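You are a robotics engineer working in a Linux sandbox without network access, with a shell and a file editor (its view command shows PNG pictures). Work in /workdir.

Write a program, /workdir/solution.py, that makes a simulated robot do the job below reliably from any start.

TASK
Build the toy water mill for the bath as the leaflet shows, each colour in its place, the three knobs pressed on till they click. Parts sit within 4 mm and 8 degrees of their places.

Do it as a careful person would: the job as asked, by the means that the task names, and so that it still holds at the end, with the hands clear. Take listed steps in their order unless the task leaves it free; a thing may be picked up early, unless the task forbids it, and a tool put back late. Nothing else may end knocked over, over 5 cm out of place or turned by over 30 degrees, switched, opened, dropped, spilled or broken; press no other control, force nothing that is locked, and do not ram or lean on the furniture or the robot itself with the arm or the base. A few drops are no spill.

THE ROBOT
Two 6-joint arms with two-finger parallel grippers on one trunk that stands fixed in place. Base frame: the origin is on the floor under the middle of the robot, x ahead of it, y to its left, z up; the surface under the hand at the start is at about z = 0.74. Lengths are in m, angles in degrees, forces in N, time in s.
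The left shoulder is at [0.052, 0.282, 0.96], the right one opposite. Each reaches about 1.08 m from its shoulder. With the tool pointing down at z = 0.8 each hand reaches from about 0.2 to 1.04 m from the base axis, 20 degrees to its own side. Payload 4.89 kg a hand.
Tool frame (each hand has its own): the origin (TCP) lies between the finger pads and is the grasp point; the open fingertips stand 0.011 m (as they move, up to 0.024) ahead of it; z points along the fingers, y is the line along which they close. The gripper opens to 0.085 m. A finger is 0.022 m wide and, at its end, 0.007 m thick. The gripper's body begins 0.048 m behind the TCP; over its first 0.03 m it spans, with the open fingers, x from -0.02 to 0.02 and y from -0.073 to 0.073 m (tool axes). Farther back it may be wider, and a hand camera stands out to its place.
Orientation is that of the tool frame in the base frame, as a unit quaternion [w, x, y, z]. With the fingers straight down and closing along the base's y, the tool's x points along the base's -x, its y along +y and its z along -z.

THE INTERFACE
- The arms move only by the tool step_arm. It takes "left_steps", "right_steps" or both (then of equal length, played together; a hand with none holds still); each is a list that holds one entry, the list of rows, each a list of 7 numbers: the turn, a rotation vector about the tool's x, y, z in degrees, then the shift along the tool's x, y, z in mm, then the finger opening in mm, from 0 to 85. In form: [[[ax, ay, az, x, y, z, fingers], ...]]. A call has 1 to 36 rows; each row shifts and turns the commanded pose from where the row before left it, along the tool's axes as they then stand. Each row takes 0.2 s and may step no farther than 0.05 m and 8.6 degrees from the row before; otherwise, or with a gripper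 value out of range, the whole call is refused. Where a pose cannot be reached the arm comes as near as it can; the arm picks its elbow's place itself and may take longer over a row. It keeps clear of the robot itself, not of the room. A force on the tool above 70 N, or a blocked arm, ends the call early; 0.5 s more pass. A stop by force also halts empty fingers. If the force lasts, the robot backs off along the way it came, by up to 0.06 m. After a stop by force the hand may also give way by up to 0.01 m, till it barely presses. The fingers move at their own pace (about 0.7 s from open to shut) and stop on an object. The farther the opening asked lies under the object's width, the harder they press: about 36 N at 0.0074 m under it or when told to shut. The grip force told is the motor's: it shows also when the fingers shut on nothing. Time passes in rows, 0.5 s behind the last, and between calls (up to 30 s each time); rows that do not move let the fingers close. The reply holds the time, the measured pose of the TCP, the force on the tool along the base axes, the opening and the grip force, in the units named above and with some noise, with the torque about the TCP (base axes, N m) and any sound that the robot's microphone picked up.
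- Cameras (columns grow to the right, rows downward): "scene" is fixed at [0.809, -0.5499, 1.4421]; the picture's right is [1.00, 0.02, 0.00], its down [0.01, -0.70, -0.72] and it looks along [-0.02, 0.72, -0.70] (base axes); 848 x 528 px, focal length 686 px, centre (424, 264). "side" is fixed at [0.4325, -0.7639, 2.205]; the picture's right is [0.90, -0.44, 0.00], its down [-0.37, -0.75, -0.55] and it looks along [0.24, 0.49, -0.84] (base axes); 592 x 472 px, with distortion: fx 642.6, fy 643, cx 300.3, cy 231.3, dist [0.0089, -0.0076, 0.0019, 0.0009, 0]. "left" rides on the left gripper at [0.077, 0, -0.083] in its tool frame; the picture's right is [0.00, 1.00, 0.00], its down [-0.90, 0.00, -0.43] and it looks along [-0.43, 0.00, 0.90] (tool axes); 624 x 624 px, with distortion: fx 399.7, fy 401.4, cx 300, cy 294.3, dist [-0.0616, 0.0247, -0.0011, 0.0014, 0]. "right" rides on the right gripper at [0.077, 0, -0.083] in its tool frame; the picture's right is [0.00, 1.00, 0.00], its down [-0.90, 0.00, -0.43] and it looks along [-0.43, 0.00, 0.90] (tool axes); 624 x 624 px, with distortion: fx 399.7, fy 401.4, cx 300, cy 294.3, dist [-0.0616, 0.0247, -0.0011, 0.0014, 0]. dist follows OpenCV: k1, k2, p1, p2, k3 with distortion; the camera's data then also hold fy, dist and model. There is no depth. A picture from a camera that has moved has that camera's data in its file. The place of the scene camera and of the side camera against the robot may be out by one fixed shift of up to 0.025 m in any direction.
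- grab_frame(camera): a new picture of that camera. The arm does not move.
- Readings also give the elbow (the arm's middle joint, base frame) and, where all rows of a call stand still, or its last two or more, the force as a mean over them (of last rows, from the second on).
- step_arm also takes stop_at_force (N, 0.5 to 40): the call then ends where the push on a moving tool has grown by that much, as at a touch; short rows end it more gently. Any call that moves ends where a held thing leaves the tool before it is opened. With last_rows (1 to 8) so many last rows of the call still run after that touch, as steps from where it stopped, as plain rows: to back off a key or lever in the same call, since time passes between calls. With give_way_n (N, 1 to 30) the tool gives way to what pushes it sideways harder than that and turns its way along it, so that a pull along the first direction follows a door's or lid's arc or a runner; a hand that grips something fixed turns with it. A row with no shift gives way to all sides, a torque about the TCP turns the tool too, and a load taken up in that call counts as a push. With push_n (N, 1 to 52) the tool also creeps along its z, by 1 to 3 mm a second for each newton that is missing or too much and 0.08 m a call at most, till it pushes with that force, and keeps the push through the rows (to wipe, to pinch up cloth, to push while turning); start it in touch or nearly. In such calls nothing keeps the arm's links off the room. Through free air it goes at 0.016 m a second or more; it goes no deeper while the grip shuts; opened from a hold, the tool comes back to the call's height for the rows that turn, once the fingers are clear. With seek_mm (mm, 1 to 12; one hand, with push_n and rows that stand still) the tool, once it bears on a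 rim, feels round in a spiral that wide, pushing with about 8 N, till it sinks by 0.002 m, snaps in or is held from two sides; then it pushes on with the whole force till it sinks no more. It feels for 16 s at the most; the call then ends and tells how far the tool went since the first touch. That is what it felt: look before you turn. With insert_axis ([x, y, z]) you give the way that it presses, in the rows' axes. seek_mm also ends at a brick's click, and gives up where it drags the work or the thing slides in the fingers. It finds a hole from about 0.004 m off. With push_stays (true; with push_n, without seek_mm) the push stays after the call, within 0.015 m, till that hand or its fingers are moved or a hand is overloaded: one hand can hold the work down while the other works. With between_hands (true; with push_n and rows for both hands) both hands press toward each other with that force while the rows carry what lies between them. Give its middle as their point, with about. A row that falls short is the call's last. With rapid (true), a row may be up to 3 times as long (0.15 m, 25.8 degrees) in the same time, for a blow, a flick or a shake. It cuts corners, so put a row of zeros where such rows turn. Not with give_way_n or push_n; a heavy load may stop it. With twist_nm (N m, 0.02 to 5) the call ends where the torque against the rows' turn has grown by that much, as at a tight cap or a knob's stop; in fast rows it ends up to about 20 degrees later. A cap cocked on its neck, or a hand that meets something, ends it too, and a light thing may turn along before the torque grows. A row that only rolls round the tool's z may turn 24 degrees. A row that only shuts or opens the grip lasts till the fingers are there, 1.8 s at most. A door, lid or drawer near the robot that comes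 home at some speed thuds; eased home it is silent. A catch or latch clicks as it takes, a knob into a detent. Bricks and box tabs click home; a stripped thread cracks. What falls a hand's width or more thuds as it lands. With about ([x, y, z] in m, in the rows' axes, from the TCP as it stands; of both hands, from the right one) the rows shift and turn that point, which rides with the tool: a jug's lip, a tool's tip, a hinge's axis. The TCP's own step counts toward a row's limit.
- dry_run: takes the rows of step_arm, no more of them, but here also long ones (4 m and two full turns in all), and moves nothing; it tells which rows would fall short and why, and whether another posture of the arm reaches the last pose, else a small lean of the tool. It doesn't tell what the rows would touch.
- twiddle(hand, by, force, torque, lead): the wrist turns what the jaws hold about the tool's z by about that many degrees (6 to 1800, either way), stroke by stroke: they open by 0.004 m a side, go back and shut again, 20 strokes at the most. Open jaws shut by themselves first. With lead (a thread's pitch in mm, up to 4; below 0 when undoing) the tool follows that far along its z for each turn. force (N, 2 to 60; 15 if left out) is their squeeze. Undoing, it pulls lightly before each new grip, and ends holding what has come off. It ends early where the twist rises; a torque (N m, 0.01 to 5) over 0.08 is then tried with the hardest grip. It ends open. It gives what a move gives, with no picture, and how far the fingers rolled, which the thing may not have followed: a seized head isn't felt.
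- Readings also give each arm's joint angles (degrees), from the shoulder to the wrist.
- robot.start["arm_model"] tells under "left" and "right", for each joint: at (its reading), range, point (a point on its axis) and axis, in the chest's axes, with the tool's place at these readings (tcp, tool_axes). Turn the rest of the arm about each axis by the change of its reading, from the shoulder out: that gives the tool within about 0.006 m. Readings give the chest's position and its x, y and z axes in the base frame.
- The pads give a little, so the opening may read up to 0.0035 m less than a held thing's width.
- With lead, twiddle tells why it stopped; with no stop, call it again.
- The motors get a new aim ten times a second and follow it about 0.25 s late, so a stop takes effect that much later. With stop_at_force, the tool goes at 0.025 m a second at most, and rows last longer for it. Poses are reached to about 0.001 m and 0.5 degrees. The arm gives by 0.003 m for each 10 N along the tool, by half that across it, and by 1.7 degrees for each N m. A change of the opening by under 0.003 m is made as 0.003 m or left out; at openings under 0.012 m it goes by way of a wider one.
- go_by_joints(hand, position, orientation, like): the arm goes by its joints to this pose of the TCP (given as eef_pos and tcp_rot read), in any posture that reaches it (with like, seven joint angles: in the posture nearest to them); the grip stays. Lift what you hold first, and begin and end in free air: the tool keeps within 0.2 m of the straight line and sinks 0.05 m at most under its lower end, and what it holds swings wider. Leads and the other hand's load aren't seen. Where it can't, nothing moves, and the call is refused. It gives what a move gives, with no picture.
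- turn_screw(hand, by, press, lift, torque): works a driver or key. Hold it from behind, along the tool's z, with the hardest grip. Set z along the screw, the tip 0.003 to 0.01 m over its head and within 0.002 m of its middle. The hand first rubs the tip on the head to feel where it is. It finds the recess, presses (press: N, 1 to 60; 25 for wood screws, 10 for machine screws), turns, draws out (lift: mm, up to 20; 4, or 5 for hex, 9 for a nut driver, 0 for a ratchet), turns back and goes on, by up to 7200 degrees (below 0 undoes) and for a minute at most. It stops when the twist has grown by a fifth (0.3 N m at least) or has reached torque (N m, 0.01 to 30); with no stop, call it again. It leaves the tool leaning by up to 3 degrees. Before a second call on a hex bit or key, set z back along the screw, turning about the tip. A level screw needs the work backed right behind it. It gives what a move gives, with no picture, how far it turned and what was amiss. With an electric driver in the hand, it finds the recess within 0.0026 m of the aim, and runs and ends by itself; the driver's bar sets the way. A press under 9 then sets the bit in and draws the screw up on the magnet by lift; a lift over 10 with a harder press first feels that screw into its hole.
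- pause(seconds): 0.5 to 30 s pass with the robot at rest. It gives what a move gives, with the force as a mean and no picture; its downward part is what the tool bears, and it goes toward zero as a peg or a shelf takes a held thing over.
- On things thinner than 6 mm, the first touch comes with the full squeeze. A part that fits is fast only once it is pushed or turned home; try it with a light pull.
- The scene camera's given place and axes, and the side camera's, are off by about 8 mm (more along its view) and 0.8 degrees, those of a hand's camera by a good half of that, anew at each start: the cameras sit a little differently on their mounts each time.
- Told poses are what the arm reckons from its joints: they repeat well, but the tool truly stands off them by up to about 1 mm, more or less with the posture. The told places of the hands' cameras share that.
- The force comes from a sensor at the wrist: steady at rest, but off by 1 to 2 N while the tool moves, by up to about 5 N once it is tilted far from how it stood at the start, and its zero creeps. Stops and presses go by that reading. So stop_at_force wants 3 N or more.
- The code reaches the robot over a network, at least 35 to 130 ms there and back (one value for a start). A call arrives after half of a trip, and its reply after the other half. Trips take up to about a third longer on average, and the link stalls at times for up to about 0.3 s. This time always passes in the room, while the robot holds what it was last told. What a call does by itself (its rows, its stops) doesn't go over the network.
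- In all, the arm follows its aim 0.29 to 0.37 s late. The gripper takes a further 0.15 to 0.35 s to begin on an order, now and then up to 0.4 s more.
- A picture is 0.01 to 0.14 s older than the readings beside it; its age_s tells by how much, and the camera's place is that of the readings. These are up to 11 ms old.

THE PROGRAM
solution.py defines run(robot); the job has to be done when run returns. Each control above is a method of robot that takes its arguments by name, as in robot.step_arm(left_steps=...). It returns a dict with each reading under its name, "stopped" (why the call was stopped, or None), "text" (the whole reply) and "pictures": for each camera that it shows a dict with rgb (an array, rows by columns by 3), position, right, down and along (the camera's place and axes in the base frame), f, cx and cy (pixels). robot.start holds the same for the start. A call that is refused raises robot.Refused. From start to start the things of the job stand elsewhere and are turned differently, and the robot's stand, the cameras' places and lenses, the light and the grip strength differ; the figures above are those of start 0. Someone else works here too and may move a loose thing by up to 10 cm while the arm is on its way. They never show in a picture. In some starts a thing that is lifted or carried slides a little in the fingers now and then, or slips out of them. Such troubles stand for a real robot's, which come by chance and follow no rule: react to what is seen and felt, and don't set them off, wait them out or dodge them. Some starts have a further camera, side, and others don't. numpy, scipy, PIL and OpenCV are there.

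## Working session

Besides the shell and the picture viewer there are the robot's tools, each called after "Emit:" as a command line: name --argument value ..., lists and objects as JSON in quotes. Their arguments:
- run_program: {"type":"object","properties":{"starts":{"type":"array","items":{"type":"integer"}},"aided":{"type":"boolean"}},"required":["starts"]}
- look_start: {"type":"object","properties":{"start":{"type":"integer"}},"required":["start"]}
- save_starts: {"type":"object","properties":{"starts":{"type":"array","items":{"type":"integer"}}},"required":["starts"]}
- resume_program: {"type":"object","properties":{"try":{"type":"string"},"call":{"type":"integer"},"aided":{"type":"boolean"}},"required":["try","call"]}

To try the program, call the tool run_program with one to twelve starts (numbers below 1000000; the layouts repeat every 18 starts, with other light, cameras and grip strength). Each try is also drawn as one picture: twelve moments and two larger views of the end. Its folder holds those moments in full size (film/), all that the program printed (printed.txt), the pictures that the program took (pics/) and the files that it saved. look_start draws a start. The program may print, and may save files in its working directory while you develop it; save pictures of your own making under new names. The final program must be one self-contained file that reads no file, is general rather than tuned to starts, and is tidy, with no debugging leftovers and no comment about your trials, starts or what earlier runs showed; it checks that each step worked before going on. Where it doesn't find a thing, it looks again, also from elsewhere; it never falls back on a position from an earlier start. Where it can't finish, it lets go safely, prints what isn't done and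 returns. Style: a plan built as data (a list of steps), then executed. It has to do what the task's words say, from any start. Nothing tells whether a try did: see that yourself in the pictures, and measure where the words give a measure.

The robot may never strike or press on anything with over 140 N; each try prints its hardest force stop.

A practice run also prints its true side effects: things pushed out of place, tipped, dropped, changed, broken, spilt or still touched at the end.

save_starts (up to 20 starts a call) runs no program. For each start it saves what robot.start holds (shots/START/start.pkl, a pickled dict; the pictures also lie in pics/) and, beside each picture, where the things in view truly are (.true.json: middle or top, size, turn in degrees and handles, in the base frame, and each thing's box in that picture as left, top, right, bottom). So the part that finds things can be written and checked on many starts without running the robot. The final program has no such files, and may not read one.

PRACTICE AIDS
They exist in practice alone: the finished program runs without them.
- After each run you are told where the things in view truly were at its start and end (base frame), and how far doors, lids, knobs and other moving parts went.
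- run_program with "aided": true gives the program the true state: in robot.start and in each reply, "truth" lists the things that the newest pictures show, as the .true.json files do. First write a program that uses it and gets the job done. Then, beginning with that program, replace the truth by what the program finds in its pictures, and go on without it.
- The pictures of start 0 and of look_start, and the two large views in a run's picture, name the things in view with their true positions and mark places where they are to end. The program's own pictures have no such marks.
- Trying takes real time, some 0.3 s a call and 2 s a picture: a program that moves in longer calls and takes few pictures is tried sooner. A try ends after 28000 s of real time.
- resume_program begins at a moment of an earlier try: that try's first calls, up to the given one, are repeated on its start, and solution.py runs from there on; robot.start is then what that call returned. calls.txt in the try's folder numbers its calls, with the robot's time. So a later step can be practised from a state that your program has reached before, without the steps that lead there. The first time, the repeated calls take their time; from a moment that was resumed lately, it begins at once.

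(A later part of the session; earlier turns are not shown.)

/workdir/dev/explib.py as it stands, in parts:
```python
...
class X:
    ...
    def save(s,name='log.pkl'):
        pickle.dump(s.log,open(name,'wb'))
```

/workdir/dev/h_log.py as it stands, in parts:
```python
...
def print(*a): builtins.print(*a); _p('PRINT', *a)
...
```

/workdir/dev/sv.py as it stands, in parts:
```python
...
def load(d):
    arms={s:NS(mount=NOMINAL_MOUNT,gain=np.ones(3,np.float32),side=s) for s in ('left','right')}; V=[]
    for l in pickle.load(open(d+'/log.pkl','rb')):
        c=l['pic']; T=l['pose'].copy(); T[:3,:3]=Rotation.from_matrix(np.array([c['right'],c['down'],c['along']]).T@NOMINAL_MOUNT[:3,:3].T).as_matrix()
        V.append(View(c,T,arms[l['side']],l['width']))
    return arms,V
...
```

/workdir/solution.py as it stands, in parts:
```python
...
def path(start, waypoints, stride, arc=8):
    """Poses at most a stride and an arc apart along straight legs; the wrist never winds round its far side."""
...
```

View /workdir/view/ends86.png

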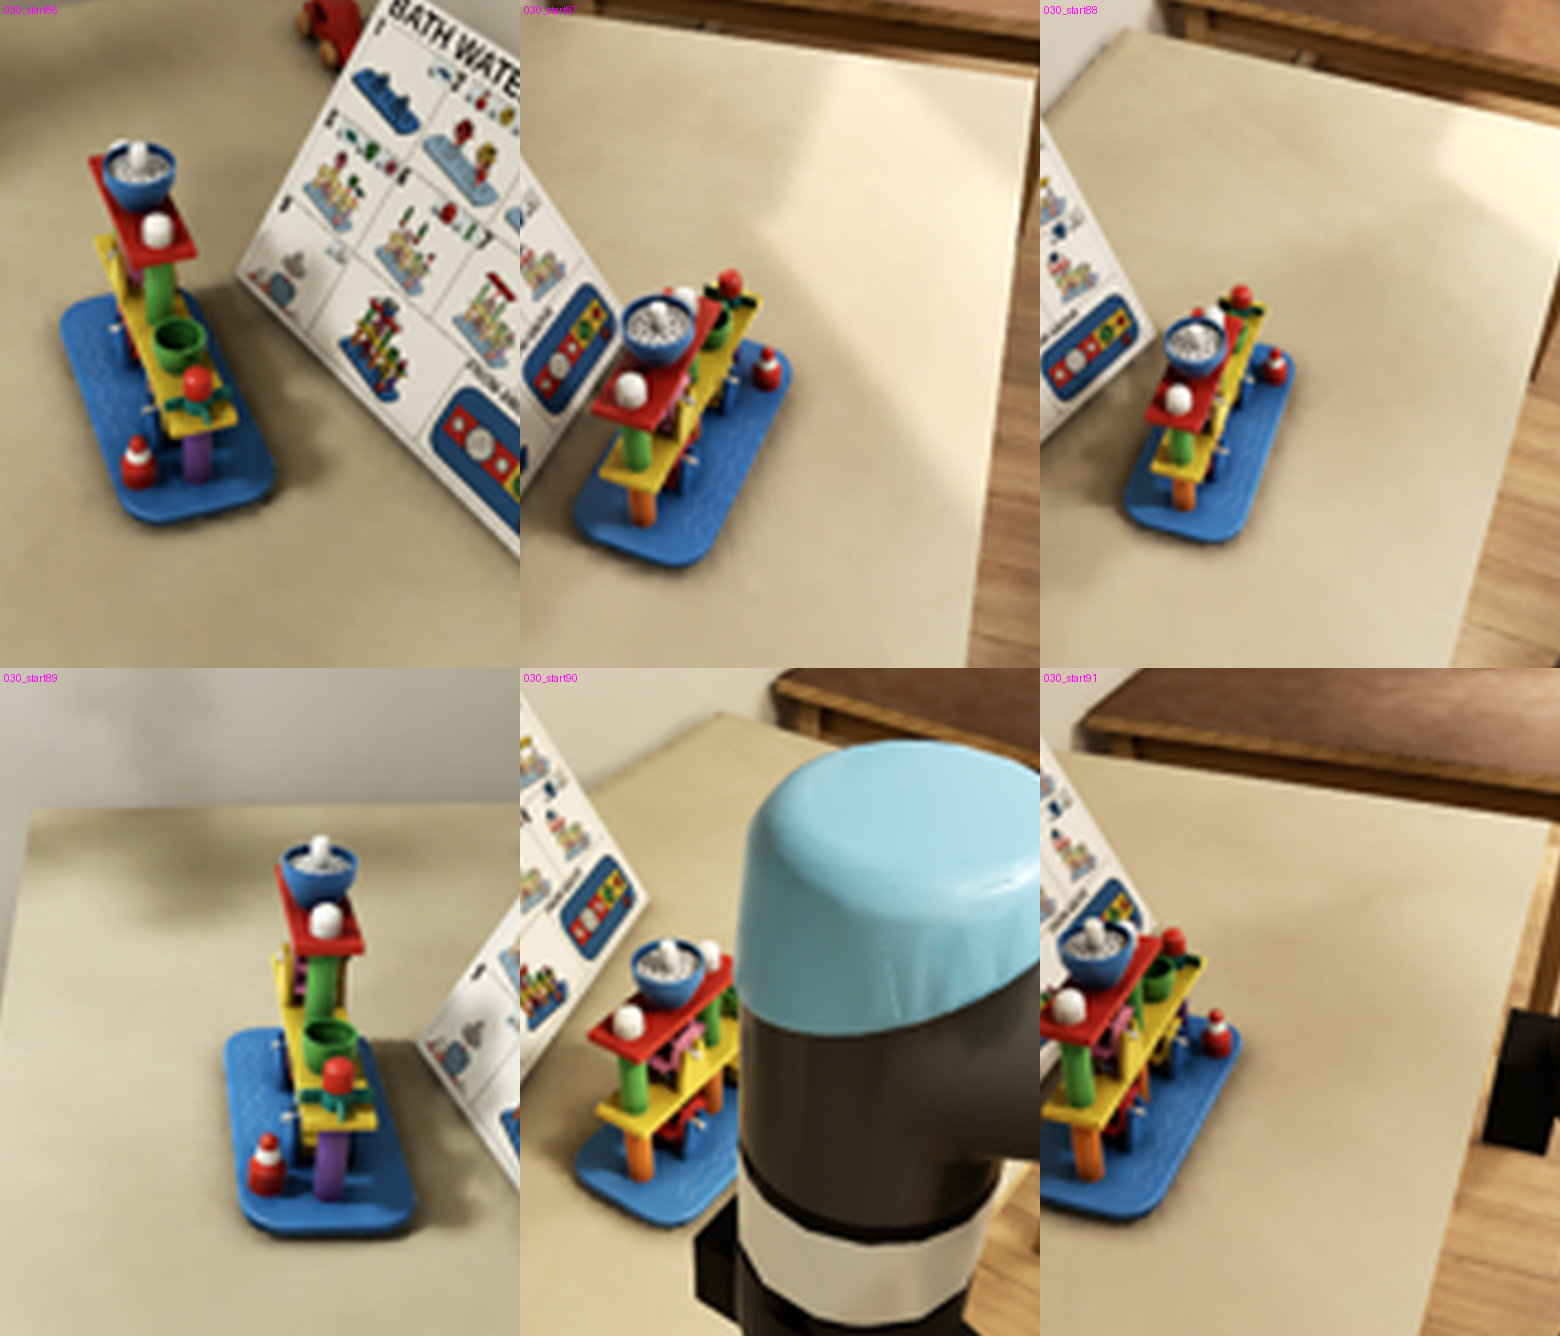

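View /workdir/runs/030_start86/film.png

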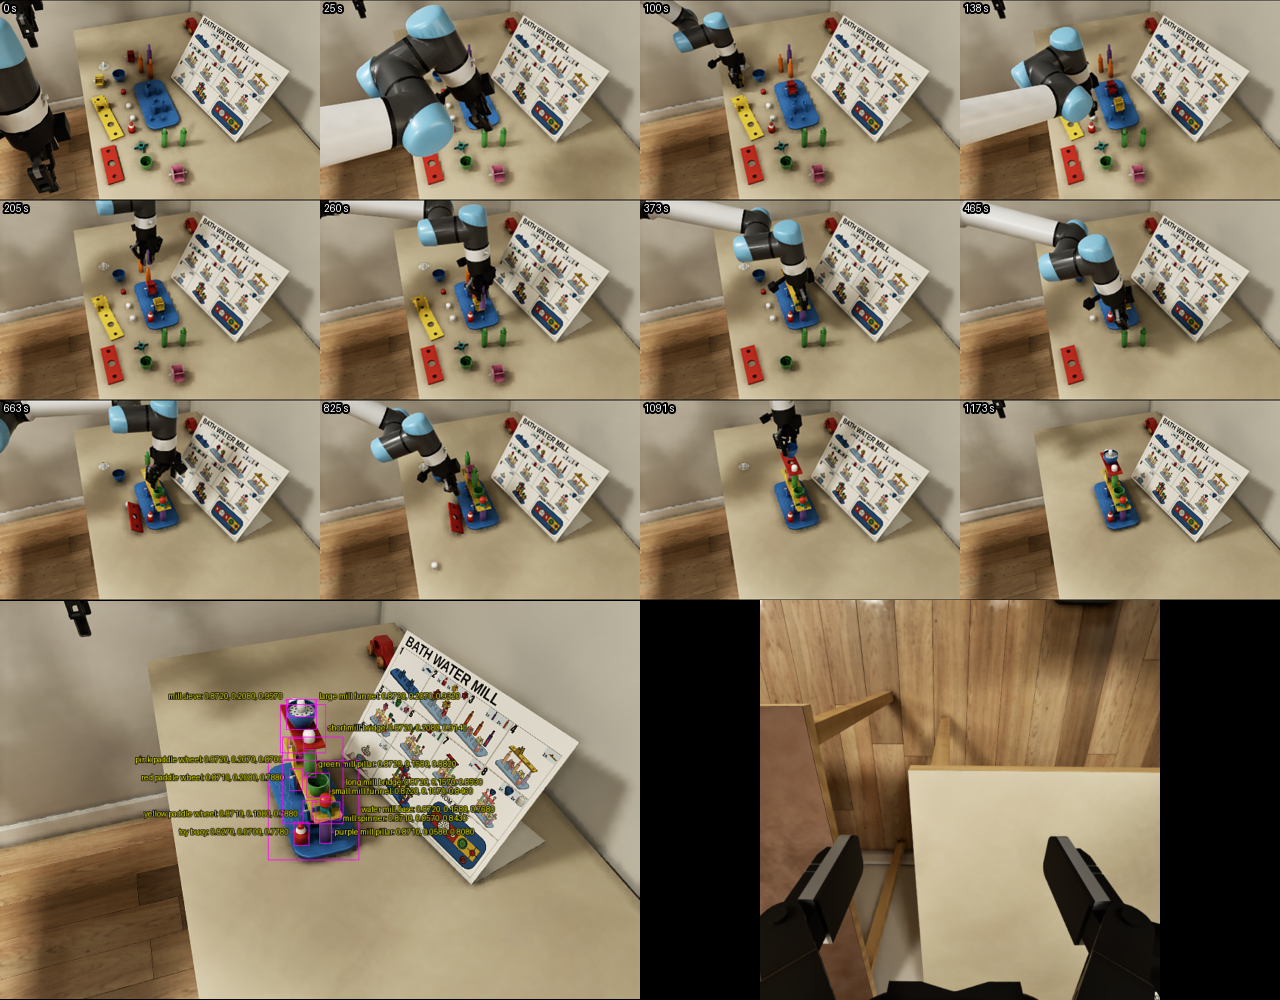

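Emit:
run_program --starts '[92,93,94,95,96,97]'

```text
start 92: the program ran to its end; ended at 1232 s after 505 calls; force stops 0; side effects: none; picture: runs/031_start92/film.png
truly, at the start (base frame, m): water mill base middle [0.87, 0.15, 0.768], turned -90.0 degrees; orange mill pillar middle [0.84, 0.347, 0.789], turned -82.0 degrees; green mill pillar middle [0.921, -0.025, 0.786], turned -100.0 degrees; orange mill pillar middle [0.896, 0.36, 0.789], turned -98.0 degrees; green mill pillar middle [0.873, -0.052, 0.786], turned -108.0 degrees; purple mill pillar middle [0.906, 0.418, 0.794], turned -102.0 degrees; red paddle wheel middle [0.922, 0.489, 0.766], turned -116.0 degrees; yellow paddle wheel middle [0.667, 0.323, 0.766], turned -102.0 degrees; pink paddle wheel middle [0.906, -0.16, 0.766], turned -90.0 degrees; long mill bridge middle [0.66, 0.133, 0.765], turned -100.0 degrees; short mill bridge middle [0.744, -0.162, 0.744], turned -83.0 degrees; mill spinner middle [0.773, -0.029, 0.747], turned -97.0 degrees; small mill funnel middle [0.824, -0.12, 0.758], turned -107.0 degrees; large mill funnel middle [0.771, 0.342, 0.762], turned -72.0 degrees; mill sieve middle [0.711, 0.473, 0.753], turned -52.0 degrees; toy buoy middle [0.761, 0.044, 0.763], turned -122.0 degrees
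truly, at the end (base frame, m): water mill base middle [0.87, 0.15, 0.768], turned -90.0 degrees; orange mill pillar middle [0.87, 0.25, 0.803], turned -167.0 degrees; green mill pillar middle [0.87, 0.25, 0.882], turned -94.0 degrees; orange mill pillar middle [0.869, 0.15, 0.803], turned 97.0 degrees; green mill pillar middle [0.869, 0.15, 0.882], turned -129.0 degrees; purple mill pillar middle [0.869, 0.05, 0.808], turned -165.0 degrees; red paddle wheel middle [0.87, 0.2, 0.788], turned -90.0 degrees; yellow paddle wheel middle [0.87, 0.1, 0.788], turned -90.0 degrees; pink paddle wheel middle [0.869, 0.2, 0.87], turned -90.0 degrees; long mill bridge middle [0.87, 0.149, 0.853], turned -90.0 degrees; short mill bridge middle [0.87, 0.2, 0.914], turned -90.0 degrees; mill spinner middle [0.869, 0.049, 0.843], turned -90.0 degrees; small mill funnel middle [0.87, 0.099, 0.846], turned -135.0 degrees; large mill funnel middle [0.87, 0.2, 0.932], turned -139.0 degrees; mill sieve middle [0.87, 0.2, 0.957], turned -67.0 degrees; toy buoy middle [0.825, 0.062, 0.778], turned -71.0 degrees
Trouble: the orange pillar slipped out of the fingers
Trouble: the white knob slipped out of the fingers
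Trouble: the white knob couldn't be grasped as it lay
Trouble: the white knob couldn't be grasped as it lay
Trouble: the white knob couldn't be grasped as it lay
The water mill is built.

start 93: the program ran to its end; ended at 947 s after 415 calls; force stops 0; side effects: none; picture: runs/031_start93/film.png
truly, at the start (base frame, m): water mill base middle [0.894, 0.134, 0.768], turned -91.0 degrees; orange mill pillar middle [0.837, 0.352, 0.789], turned -87.0 degrees; green mill pillar middle [0.928, -0.047, 0.786], turned -98.0 degrees; orange mill pillar middle [0.901, 0.303, 0.789], turned -92.0 degrees; green mill pillar middle [0.875, -0.054, 0.786], turned -88.0 degrees; purple mill pillar middle [0.965, 0.375, 0.794], turned -89.0 degrees; red paddle wheel middle [0.873, 0.455, 0.766], turned -110.0 degrees; yellow paddle wheel middle [0.657, 0.324, 0.766], turned -76.0 degrees; pink paddle wheel middle [0.985, -0.144, 0.766], turned -90.0 degrees; long mill bridge middle [0.669, 0.141, 0.765], turned -76.0 degrees; short mill bridge middle [0.677, -0.127, 0.744], turned -102.0 degrees; mill spinner middle [0.815, -0.052, 0.747], turned -90.0 degrees; small mill funnel middle [0.785, -0.131, 0.758], turned -113.0 degrees; large mill funnel middle [0.776, 0.305, 0.762], turned -76.0 degrees; mill sieve middle [0.788, 0.456, 0.753], turned -111.0 degrees; toy buoy middle [0.766, 0.023, 0.763], turned -84.0 degrees
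truly, at the end (base frame, m): water mill base middle [0.893, 0.134, 0.768], turned -91.0 degrees; orange mill pillar middle [0.893, 0.134, 0.803], turned -152.0 degrees; green mill pillar middle [0.896, 0.234, 0.882], turned -85.0 degrees; orange mill pillar middle [0.895, 0.234, 0.803], turned -149.0 degrees; green mill pillar middle [0.893, 0.134, 0.882], turned -152.0 degrees; purple mill pillar middle [0.891, 0.034, 0.808], turned -152.0 degrees; red paddle wheel middle [0.893, 0.184, 0.788], turned -91.0 degrees; yellow paddle wheel middle [0.892, 0.084, 0.788], turned -91.0 degrees; pink paddle wheel middle [0.895, 0.184, 0.87], turned -91.0 degrees; long mill bridge middle [0.893, 0.134, 0.853], turned -92.0 degrees; short mill bridge middle [0.894, 0.185, 0.914], turned -92.0 degrees; mill spinner middle [0.891, 0.034, 0.843], turned -91.0 degrees; small mill funnel middle [0.892, 0.084, 0.846], turned -137.0 degrees; large mill funnel middle [0.894, 0.185, 0.932], turned -140.0 degrees; mill sieve middle [0.893, 0.185, 0.957], turned -127.0 degrees; toy buoy middle [0.847, 0.047, 0.778], turned -78.0 degrees
Trouble: the white knob slipped out of the fingers
The water mill is built.

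start 94: the program ran to its end; ended at 822 s after 358 calls; force stops 0; side effects: none; picture: runs/031_start94/film.png
truly, at the start (base frame, m): water mill base middle [0.874, 0.141, 0.768], turned -90.0 degrees; orange mill pillar middle [0.871, 0.336, 0.789], turned -73.0 degrees; green mill pillar middle [0.988, -0.043, 0.786], turned -68.0 degrees; orange mill pillar middle [0.926, 0.331, 0.789], turned -75.0 degrees; green mill pillar middle [0.864, -0.051, 0.786], turned -128.0 degrees; purple mill pillar middle [0.912, 0.386, 0.794], turned -105.0 degrees; red paddle wheel middle [0.81, 0.471, 0.766], turned -114.0 degrees; yellow paddle wheel middle [0.685, 0.321, 0.766], turned -87.0 degrees; pink paddle wheel middle [0.967, -0.16, 0.766], turned -98.0 degrees; long mill bridge middle [0.665, 0.13, 0.765], turned -96.0 degrees; short mill bridge middle [0.672, -0.125, 0.744], turned -97.0 degrees; mill spinner middle [0.779, -0.045, 0.747], turned -74.0 degrees; small mill funnel middle [0.796, -0.143, 0.758], turned -102.0 degrees; large mill funnel middle [0.786, 0.332, 0.762], turned -91.0 degrees; mill sieve middle [0.667, 0.46, 0.753], turned -76.0 degrees; toy buoy middle [0.767, 0.032, 0.763], turned -109.0 degrees
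truly, at the end (base frame, m): water mill base middle [0.874, 0.142, 0.768], turned -89.0 degrees; orange mill pillar middle [0.873, 0.243, 0.803], turned -127.0 degrees; green mill pillar middle [0.874, 0.142, 0.882], turned -50.0 degrees; orange mill pillar middle [0.874, 0.142, 0.803], turned -112.0 degrees; green mill pillar middle [0.873, 0.243, 0.882], turned -116.0 degrees; purple mill pillar middle [0.875, 0.042, 0.808], turned -178.0 degrees; red paddle wheel middle [0.873, 0.192, 0.788], turned -90.0 degrees; yellow paddle wheel middle [0.874, 0.092, 0.788], turned -89.0 degrees; pink paddle wheel middle [0.874, 0.192, 0.87], turned -89.0 degrees; long mill bridge middle [0.874, 0.142, 0.853], turned -89.0 degrees; short mill bridge middle [0.874, 0.192, 0.914], turned -90.0 degrees; mill spinner middle [0.875, 0.042, 0.843], turned -89.0 degrees; small mill funnel middle [0.875, 0.092, 0.846], turned -130.0 degrees; large mill funnel middle [0.874, 0.193, 0.932], turned -153.0 degrees; mill sieve middle [0.873, 0.193, 0.957], turned -101.0 degrees; toy buoy middle [0.83, 0.054, 0.778], turned -95.0 degrees
The water mill is built.

start 95: the program ran to its end; ended at 1062 s after 474 calls; force stops 0; side effects: none; picture: runs/031_start95/film.png
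truly, at the start (base frame, m): water mill base middle [0.908, 0.146, 0.768], turned -81.0 degrees; orange mill pillar middle [0.855, 0.343, 0.789], turned -129.0 degrees; green mill pillar middle [0.941, -0.062, 0.786], turned -78.0 degrees; orange mill pillar middle [0.988, 0.33, 0.789], turned -123.0 degrees; green mill pillar middle [0.831, -0.054, 0.786], turned -95.0 degrees; purple mill pillar middle [0.985, 0.418, 0.794], turned -122.0 degrees; red paddle wheel middle [0.893, 0.479, 0.766], turned -89.0 degrees; yellow paddle wheel middle [0.694, 0.32, 0.766], turned -76.0 degrees; pink paddle wheel middle [0.928, -0.168, 0.766], turned -95.0 degrees; long mill bridge middle [0.685, 0.146, 0.765], turned -91.0 degrees; short mill bridge middle [0.694, -0.105, 0.744], turned -102.0 degrees; mill spinner middle [0.775, -0.035, 0.747], turned -90.0 degrees; small mill funnel middle [0.842, -0.136, 0.758], turned -91.0 degrees; large mill funnel middle [0.779, 0.361, 0.762], turned -79.0 degrees; mill sieve middle [0.641, 0.434, 0.753], turned -97.0 degrees; toy buoy middle [0.744, 0.037, 0.763], turned -91.0 degrees
truly, at the end (base frame, m): water mill base middle [0.908, 0.147, 0.768], turned -81.0 degrees; orange mill pillar middle [0.892, 0.246, 0.803], turned -179.0 degrees; green mill pillar middle [0.908, 0.147, 0.882], turned -115.0 degrees; orange mill pillar middle [0.908, 0.147, 0.803], turned -116.0 degrees; green mill pillar middle [0.893, 0.246, 0.882], turned -64.0 degrees; purple mill pillar middle [0.924, 0.048, 0.808], turned -158.0 degrees; red paddle wheel middle [0.9, 0.197, 0.788], turned -81.0 degrees; yellow paddle wheel middle [0.915, 0.098, 0.788], turned -81.0 degrees; pink paddle wheel middle [0.901, 0.196, 0.87], turned -81.0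 degrees; long mill bridge middle [0.908, 0.147, 0.853], turned -81.0 degrees; short mill bridge middle [0.9, 0.197, 0.914], turned -81.0 degrees; mill spinner middle [0.924, 0.048, 0.843], turned -81.0 degrees; small mill funnel middle [0.916, 0.097, 0.846], turned -88.0 degrees; large mill funnel middle [0.9, 0.197, 0.932], turned -68.0 degrees; mill sieve middle [0.9, 0.197, 0.957], turned -120.0 degrees; toy buoy middle [0.878, 0.053, 0.778], turned -54.0 degrees
Trouble: the middle orange pillar doesn't go into its place
Trouble: the large funnel doesn't hang as it was gripped
The water mill is built.

start 96: the program ran to its end; ended at 903 s after 399 calls; force stops 0; side effects: none; picture: runs/031_start96/film.png
truly, at the start (base frame, m): water mill base middle [0.86, 0.144, 0.768], turned -89.0 degrees; orange mill pillar middle [0.881, 0.341, 0.789], turned -93.0 degrees; green mill pillar middle [0.996, -0.042, 0.786], turned -112.0 degrees; orange mill pillar middle [1.016, 0.32, 0.789], turned -107.0 degrees; green mill pillar middle [0.908, -0.066, 0.786], turned -63.0 degrees; purple mill pillar middle [0.903, 0.405, 0.794], turned -95.0 degrees; red paddle wheel middle [0.924, 0.477, 0.766], turned -106.0 degrees; yellow paddle wheel middle [0.695, 0.345, 0.766], turned -88.0 degrees; pink paddle wheel middle [0.937, -0.136, 0.766], turned -66.0 degrees; long mill bridge middle [0.691, 0.165, 0.765], turned -95.0 degrees; short mill bridge middle [0.663, -0.051, 0.744], turned -101.0 degrees; mill spinner middle [0.758, -0.051, 0.747], turned -82.0 degrees; small mill funnel middle [0.799, -0.142, 0.758], turned -121.0 degrees; large mill funnel middle [0.79, 0.377, 0.762], turned -91.0 degrees; mill sieve middle [0.698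, 0.45, 0.753], turned -68.0 degrees; toy buoy middle [0.858, -0.039, 0.763], turned -88.0 degrees
truly, at the end (base frame, m): water mill base middle [0.86, 0.143, 0.768], turned -89.0 degrees; orange mill pillar middle [0.859, 0.243, 0.803], turned 178.0 degrees; green mill pillar middle [0.861, 0.142, 0.882], turned -78.0 degrees; orange mill pillar middle [0.861, 0.142, 0.803], turned -160.0 degrees; green mill pillar middle [0.86, 0.242, 0.882], turned 23.0 degrees; purple mill pillar middle [0.862, 0.043, 0.808], turned -167.0 degrees; red paddle wheel middle [0.86, 0.192, 0.788], turned -89.0 degrees; yellow paddle wheel middle [0.861, 0.092, 0.788], turned -89.0 degrees; pink paddle wheel middle [0.861, 0.193, 0.87], turned -89.0 degrees; long mill bridge middle [0.861, 0.143, 0.853], turned -89.0 degrees; short mill bridge middle [0.86, 0.193, 0.914], turned -89.0 degrees; mill spinner middle [0.862, 0.043, 0.843], turned -89.0 degrees; small mill funnel middle [0.862, 0.092, 0.846], turned -154.0 degrees; large mill funnel middle [0.86, 0.192, 0.932], turned -161.0 degrees; mill sieve middle [0.859, 0.192, 0.957], turned -94.0 degrees; toy buoy middle [0.817, 0.054, 0.778], turned -66.0 degrees
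Trouble: the pink wheel isn't between the fingers
The water mill is built.

start 97: the program ran to its end; ended at 873 s after 393 calls; force stops 0; side effects: none; picture: runs/031_start97/film.png
truly, at the start (base frame, m): water mill base middle [0.919, 0.154, 0.768], turned -87.0 degrees; orange mill pillar middle [0.849, 0.338, 0.789], turned -60.0 degrees; green mill pillar middle [0.923, -0.052, 0.786], turned -107.0 degrees; orange mill pillar middle [0.874, 0.383, 0.789], turned -81.0 degrees; green mill pillar middle [0.873, -0.048, 0.786], turned -81.0 degrees; purple mill pillar middle [1.014, 0.325, 0.794], turned -126.0 degrees; red paddle wheel middle [0.876, 0.454, 0.766], turned -96.0 degrees; yellow paddle wheel middle [0.66, 0.339, 0.766], turned -109.0 degrees; pink paddle wheel middle [0.912, -0.132, 0.766], turned -64.0 degrees; long mill bridge middle [0.662, 0.166, 0.765], turned -93.0 degrees; short mill bridge middle [0.706, -0.051, 0.744], turned -91.0 degrees; mill spinner middle [0.808, -0.045, 0.747], turned -81.0 degrees; small mill funnel middle [0.828, -0.122, 0.758], turned -108.0 degrees; large mill funnel middle [0.76, 0.302, 0.762], turned -109.0 degrees; mill sieve middle [0.758, 0.421, 0.753], turned -57.0 degrees; toy buoy middle [0.741, 0.056, 0.763], turned -55.0 degrees
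truly, at the end (base frame, m): water mill base middle [0.917, 0.155, 0.768], turned -87.0 degrees; orange mill pillar middle [0.912, 0.255, 0.803], turned -133.0 degrees; green mill pillar middle [0.917, 0.156, 0.882], turned -135.0 degrees; orange mill pillar middle [0.917, 0.156, 0.803], turned -164.0 degrees; green mill pillar middle [0.912, 0.255, 0.882], turned 13.0 degrees; purple mill pillar middle [0.923, 0.055, 0.808], turned -178.0 degrees; red paddle wheel middle [0.915, 0.205, 0.788], turned -87.0 degrees; yellow paddle wheel middle [0.919, 0.105, 0.788], turned -87.0 degrees; pink paddle wheel middle [0.915, 0.206, 0.87], turned -87.0 degrees; long mill bridge middle [0.918, 0.156, 0.853], turned -87.0 degrees; short mill bridge middle [0.914, 0.206, 0.914], turned -87.0 degrees; mill spinner middle [0.923, 0.055, 0.843], turned -86.0 degrees; small mill funnel middle [0.921, 0.105, 0.846], turned -133.0 degrees; large mill funnel middle [0.914, 0.206, 0.932], turned -153.0 degrees; mill sieve middle [0.914, 0.206, 0.957], turned -79.0 degrees; toy buoy middle [0.878, 0.065, 0.778], turned -18.0 degrees
Trouble: the pink wheel isn't between the fingers
The water mill is built.
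```

```bash
cd /workdir; cmp solution.py runs/031_start92/solution.py && echo "same as tested"; python3 - <<'E'
import glob,json,os
from PIL import Image, ImageDraw
out=Image.new('RGB',(6*312,2*312))
for k,s in enumerate(range(92,98)):
    fs=sorted(f for f in glob.glob('runs/031_start%d/pics/*.png'%s) if 'left' in f or 'right' in f)
    print(s,len(fs))
    for r,f in enumerate((fs[-3],fs[-2]) if len(fs)>3 else ()):
        im=Image.open(f).convert('RGB').resize((312,312),Image.LANCZOS); ImageDraw.Draw(im).text((4,4),'%d %s'%(s,os.path.basename(f)),fill=(255,0,255)); out.paste(im,(k*312,r*312))
out.save('view/ends92.png')
for f in sorted(glob.glob('runs/031_start95/pics/*_left.json')+glob.glob('runs/031_start95/pics/*_right.json'),key=os.path.basename):
    j=json.load(open(f)); print(os.path.basename(f)[:5],*[round(x*1000) for x in j['position']],end='; ')
E
```

```text
same as tested
92 186
93 148
94 127
95 163
96 142
97 139
000_l 448 275 1065; 000_r 551 -199 1134; 004_l 632 170 1073; 006_l 716 233 1069; 009_l 717 347 1068; 011_l 622 429 1073; 015_r 623 -129 1073; 018_r 711 -123 1068; 020_r 710 -81 1068; 025_l 805 477 949; 028_l 806 477 846; 031_l 806 476 867; 034_l 813 182 921; 036_l 813 181 911; 042_l 813 181 951; 045_l 599 297 940; 048_l 599 297 834; 051_l 600 297 854; 054_l 820 81 908; 056_l 819 80 898; 062_l 818 81 940; 065_l 656 56 951; 067_l 656 55 841; 071_l 656 55 864; 073_l 795 15 921; 076_l 797 15 882; 082_l 797 14 956; 084_l 778 344 965; 087_l 778 343 891; 090_l 778 343 923; 092_l 843 305 972; 095_l 843 305 932; 101_l 843 305 979; 103_l 890 330 945; 105_l 889 330 872; 109_l 889 330 904; 111_l 866 237 971; 113_l 867 237 914; 119_l 866 238 914; 125_l 867 238 916; 130_l 868 238 918; 136_l 868 238 918; 141_l 868 240 918; 148_l 892 328 909; 155_l 632 170 1072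; 157_l 716 233 1069; 159_l 717 347 1068; 162_l 622 429 1073; 165_r 622 -129 1073; 167_r 711 -123 1067; 169_r 712 -81 1067; 173_l 832 329 941; 175_l 888 210 941; 177_l 960 482 941; 180_l 887 328 932; 182_l 887 328 877; 185_l 888 329 909; 187_l 808 133 976; 189_l 809 131 919; 195_l 809 130 958; 197_l 887 416 954; 199_l 888 418 869; 203_l 888 418 900; 205_l 843 106 951; 207_l 843 106 910; 212_l 844 105 969; 215_l 686 262 960; 217_l 687 262 846; 220_l 687 262 881; 222_l 889 262 988; 224_l 889 262 978; 230_l 888 263 1001; 234_r 841 -161 942; 236_r 841 -161 840; 239_r 841 -161 860; 241_r 678 41 862; 249_l 677 40 949; 251_l 678 42 846; 254_l 678 41 868; 257_l 812 183 1004; 259_l 815 183 997; 264_l 817 183 1012; 266_l 675 -35 940; 268_l 675 -36 827; 272_l 675 -36 848; 274_l 823 33 968; 276_l 823 32 958; 281_l 823 32 953; 283_l 765 -63 928; 286_l 777 -50 828; 289_l 777 -50 862; 291_l 848 181 959; 293_l 848 180 935; 298_l 848 180 958; 300_l 677 244 942; 303_l 676 246 829; 306_l 676 246 851; 308_l 859 126 974; 310_l 858 127 960; 315_l 859 128 979; 317_l 832 84 982; 339_l 754 -12 955; 342_l 751 -16 881; 345_l 751 -16 913; 347_l 804 231 1048; 349_l 806 231 1003; 354_l 805 232 1048; 356_l 833 -32 918; 359_l 831 -37 841; 362_l 832 -36 885; 364_l 835 234 1022; 366_l 835 235 964; 371_l 835 235 1009; 373_l 712 -18 951; 375_l 712 -18 837; 379_l 712 -18 858; 381_l 886 285 1045; 383_l 885 289 1037; 388_l 884 289 1028; 390_l 716 145 961; 392_l 717 149 851; 395_l 717 149 944; 398_l 815 254 1059; 400_l 815 254 1049; 405_l 815 252 1067; 407_l 808 253 1061; 416_l 657 174 954; 418_l 658 174 840; 422_l 658 174 861; 424_l 823 178 1049; 426_l 824 179 1040; 431_l 824 178 1058; 433_l 822 178 1056; 442_l 691 357 948; 444_l 692 359 854; 448_l 692 359 875; 450_l 844 264 1054; 453_l 692 360 906; 459_l 631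 169 1072; 461_l 716 232 1068; 463_l 716 347 1068; 465_l 623 429 1074; 469_r 623 -128 1072; 471_r 711 -122 1068; 473_r 712 -81 1067; 476_l 625 361 916; 478_l 846 219 975; 481_l 847 502 916; 484_l 692 360 943; 486_l 692 362 865; 489_l 692 362 886; 491_l 812 183 1066; 493_l 812 182 1053; 498_l 812 182 1067; 500_l 554 405 950; 502_l 555 408 850; 505_l 555 409 872; 507_l 810 207 1085; 509_l 810 206 1074; 515_l 810 205 1088; 517_l 753 147 1032; 520_l 808 27 1004; 522_l 880 299 1033; 
```

View /workdir/view/ends92.png

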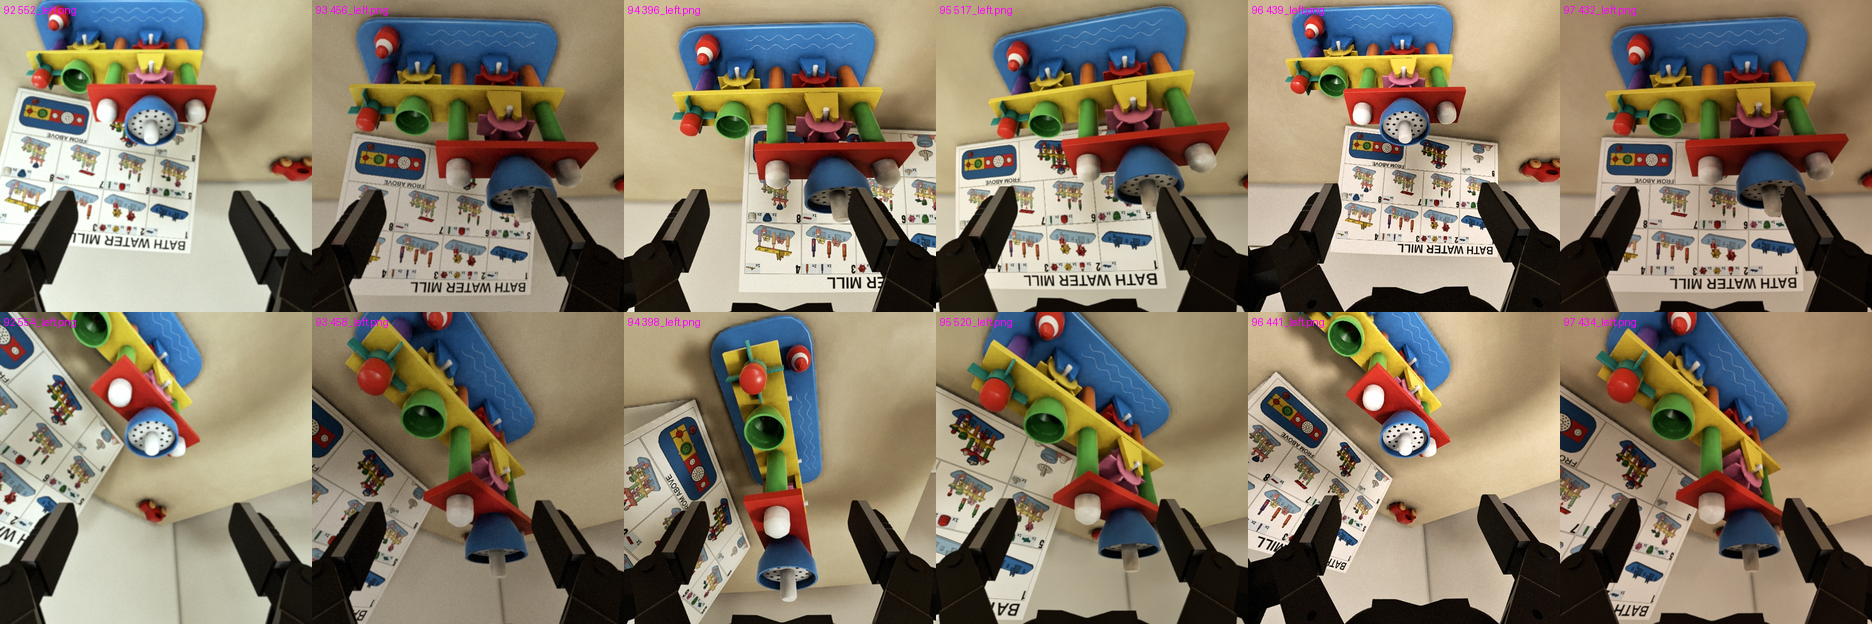

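```bash
cd /workdir; python3 - <<'E'
from PIL import Image, ImageDraw
names="105 109 111 113 141 444 448 450 453 491".split(); W=400
im=Image.new('RGB',(W*5,W*2))
for k,n in enumerate(names):
    p=Image.open(f'runs/031_start95/pics/{n}_left.png').convert('RGB').resize((W,W),Image.LANCZOS); ImageDraw.Draw(p).text((4,4),n,fill=(255,0,255)); im.paste(p,(k%5*W,k//5*W))
im.save('view/s95.png')
E
```

```text
(no output)
```

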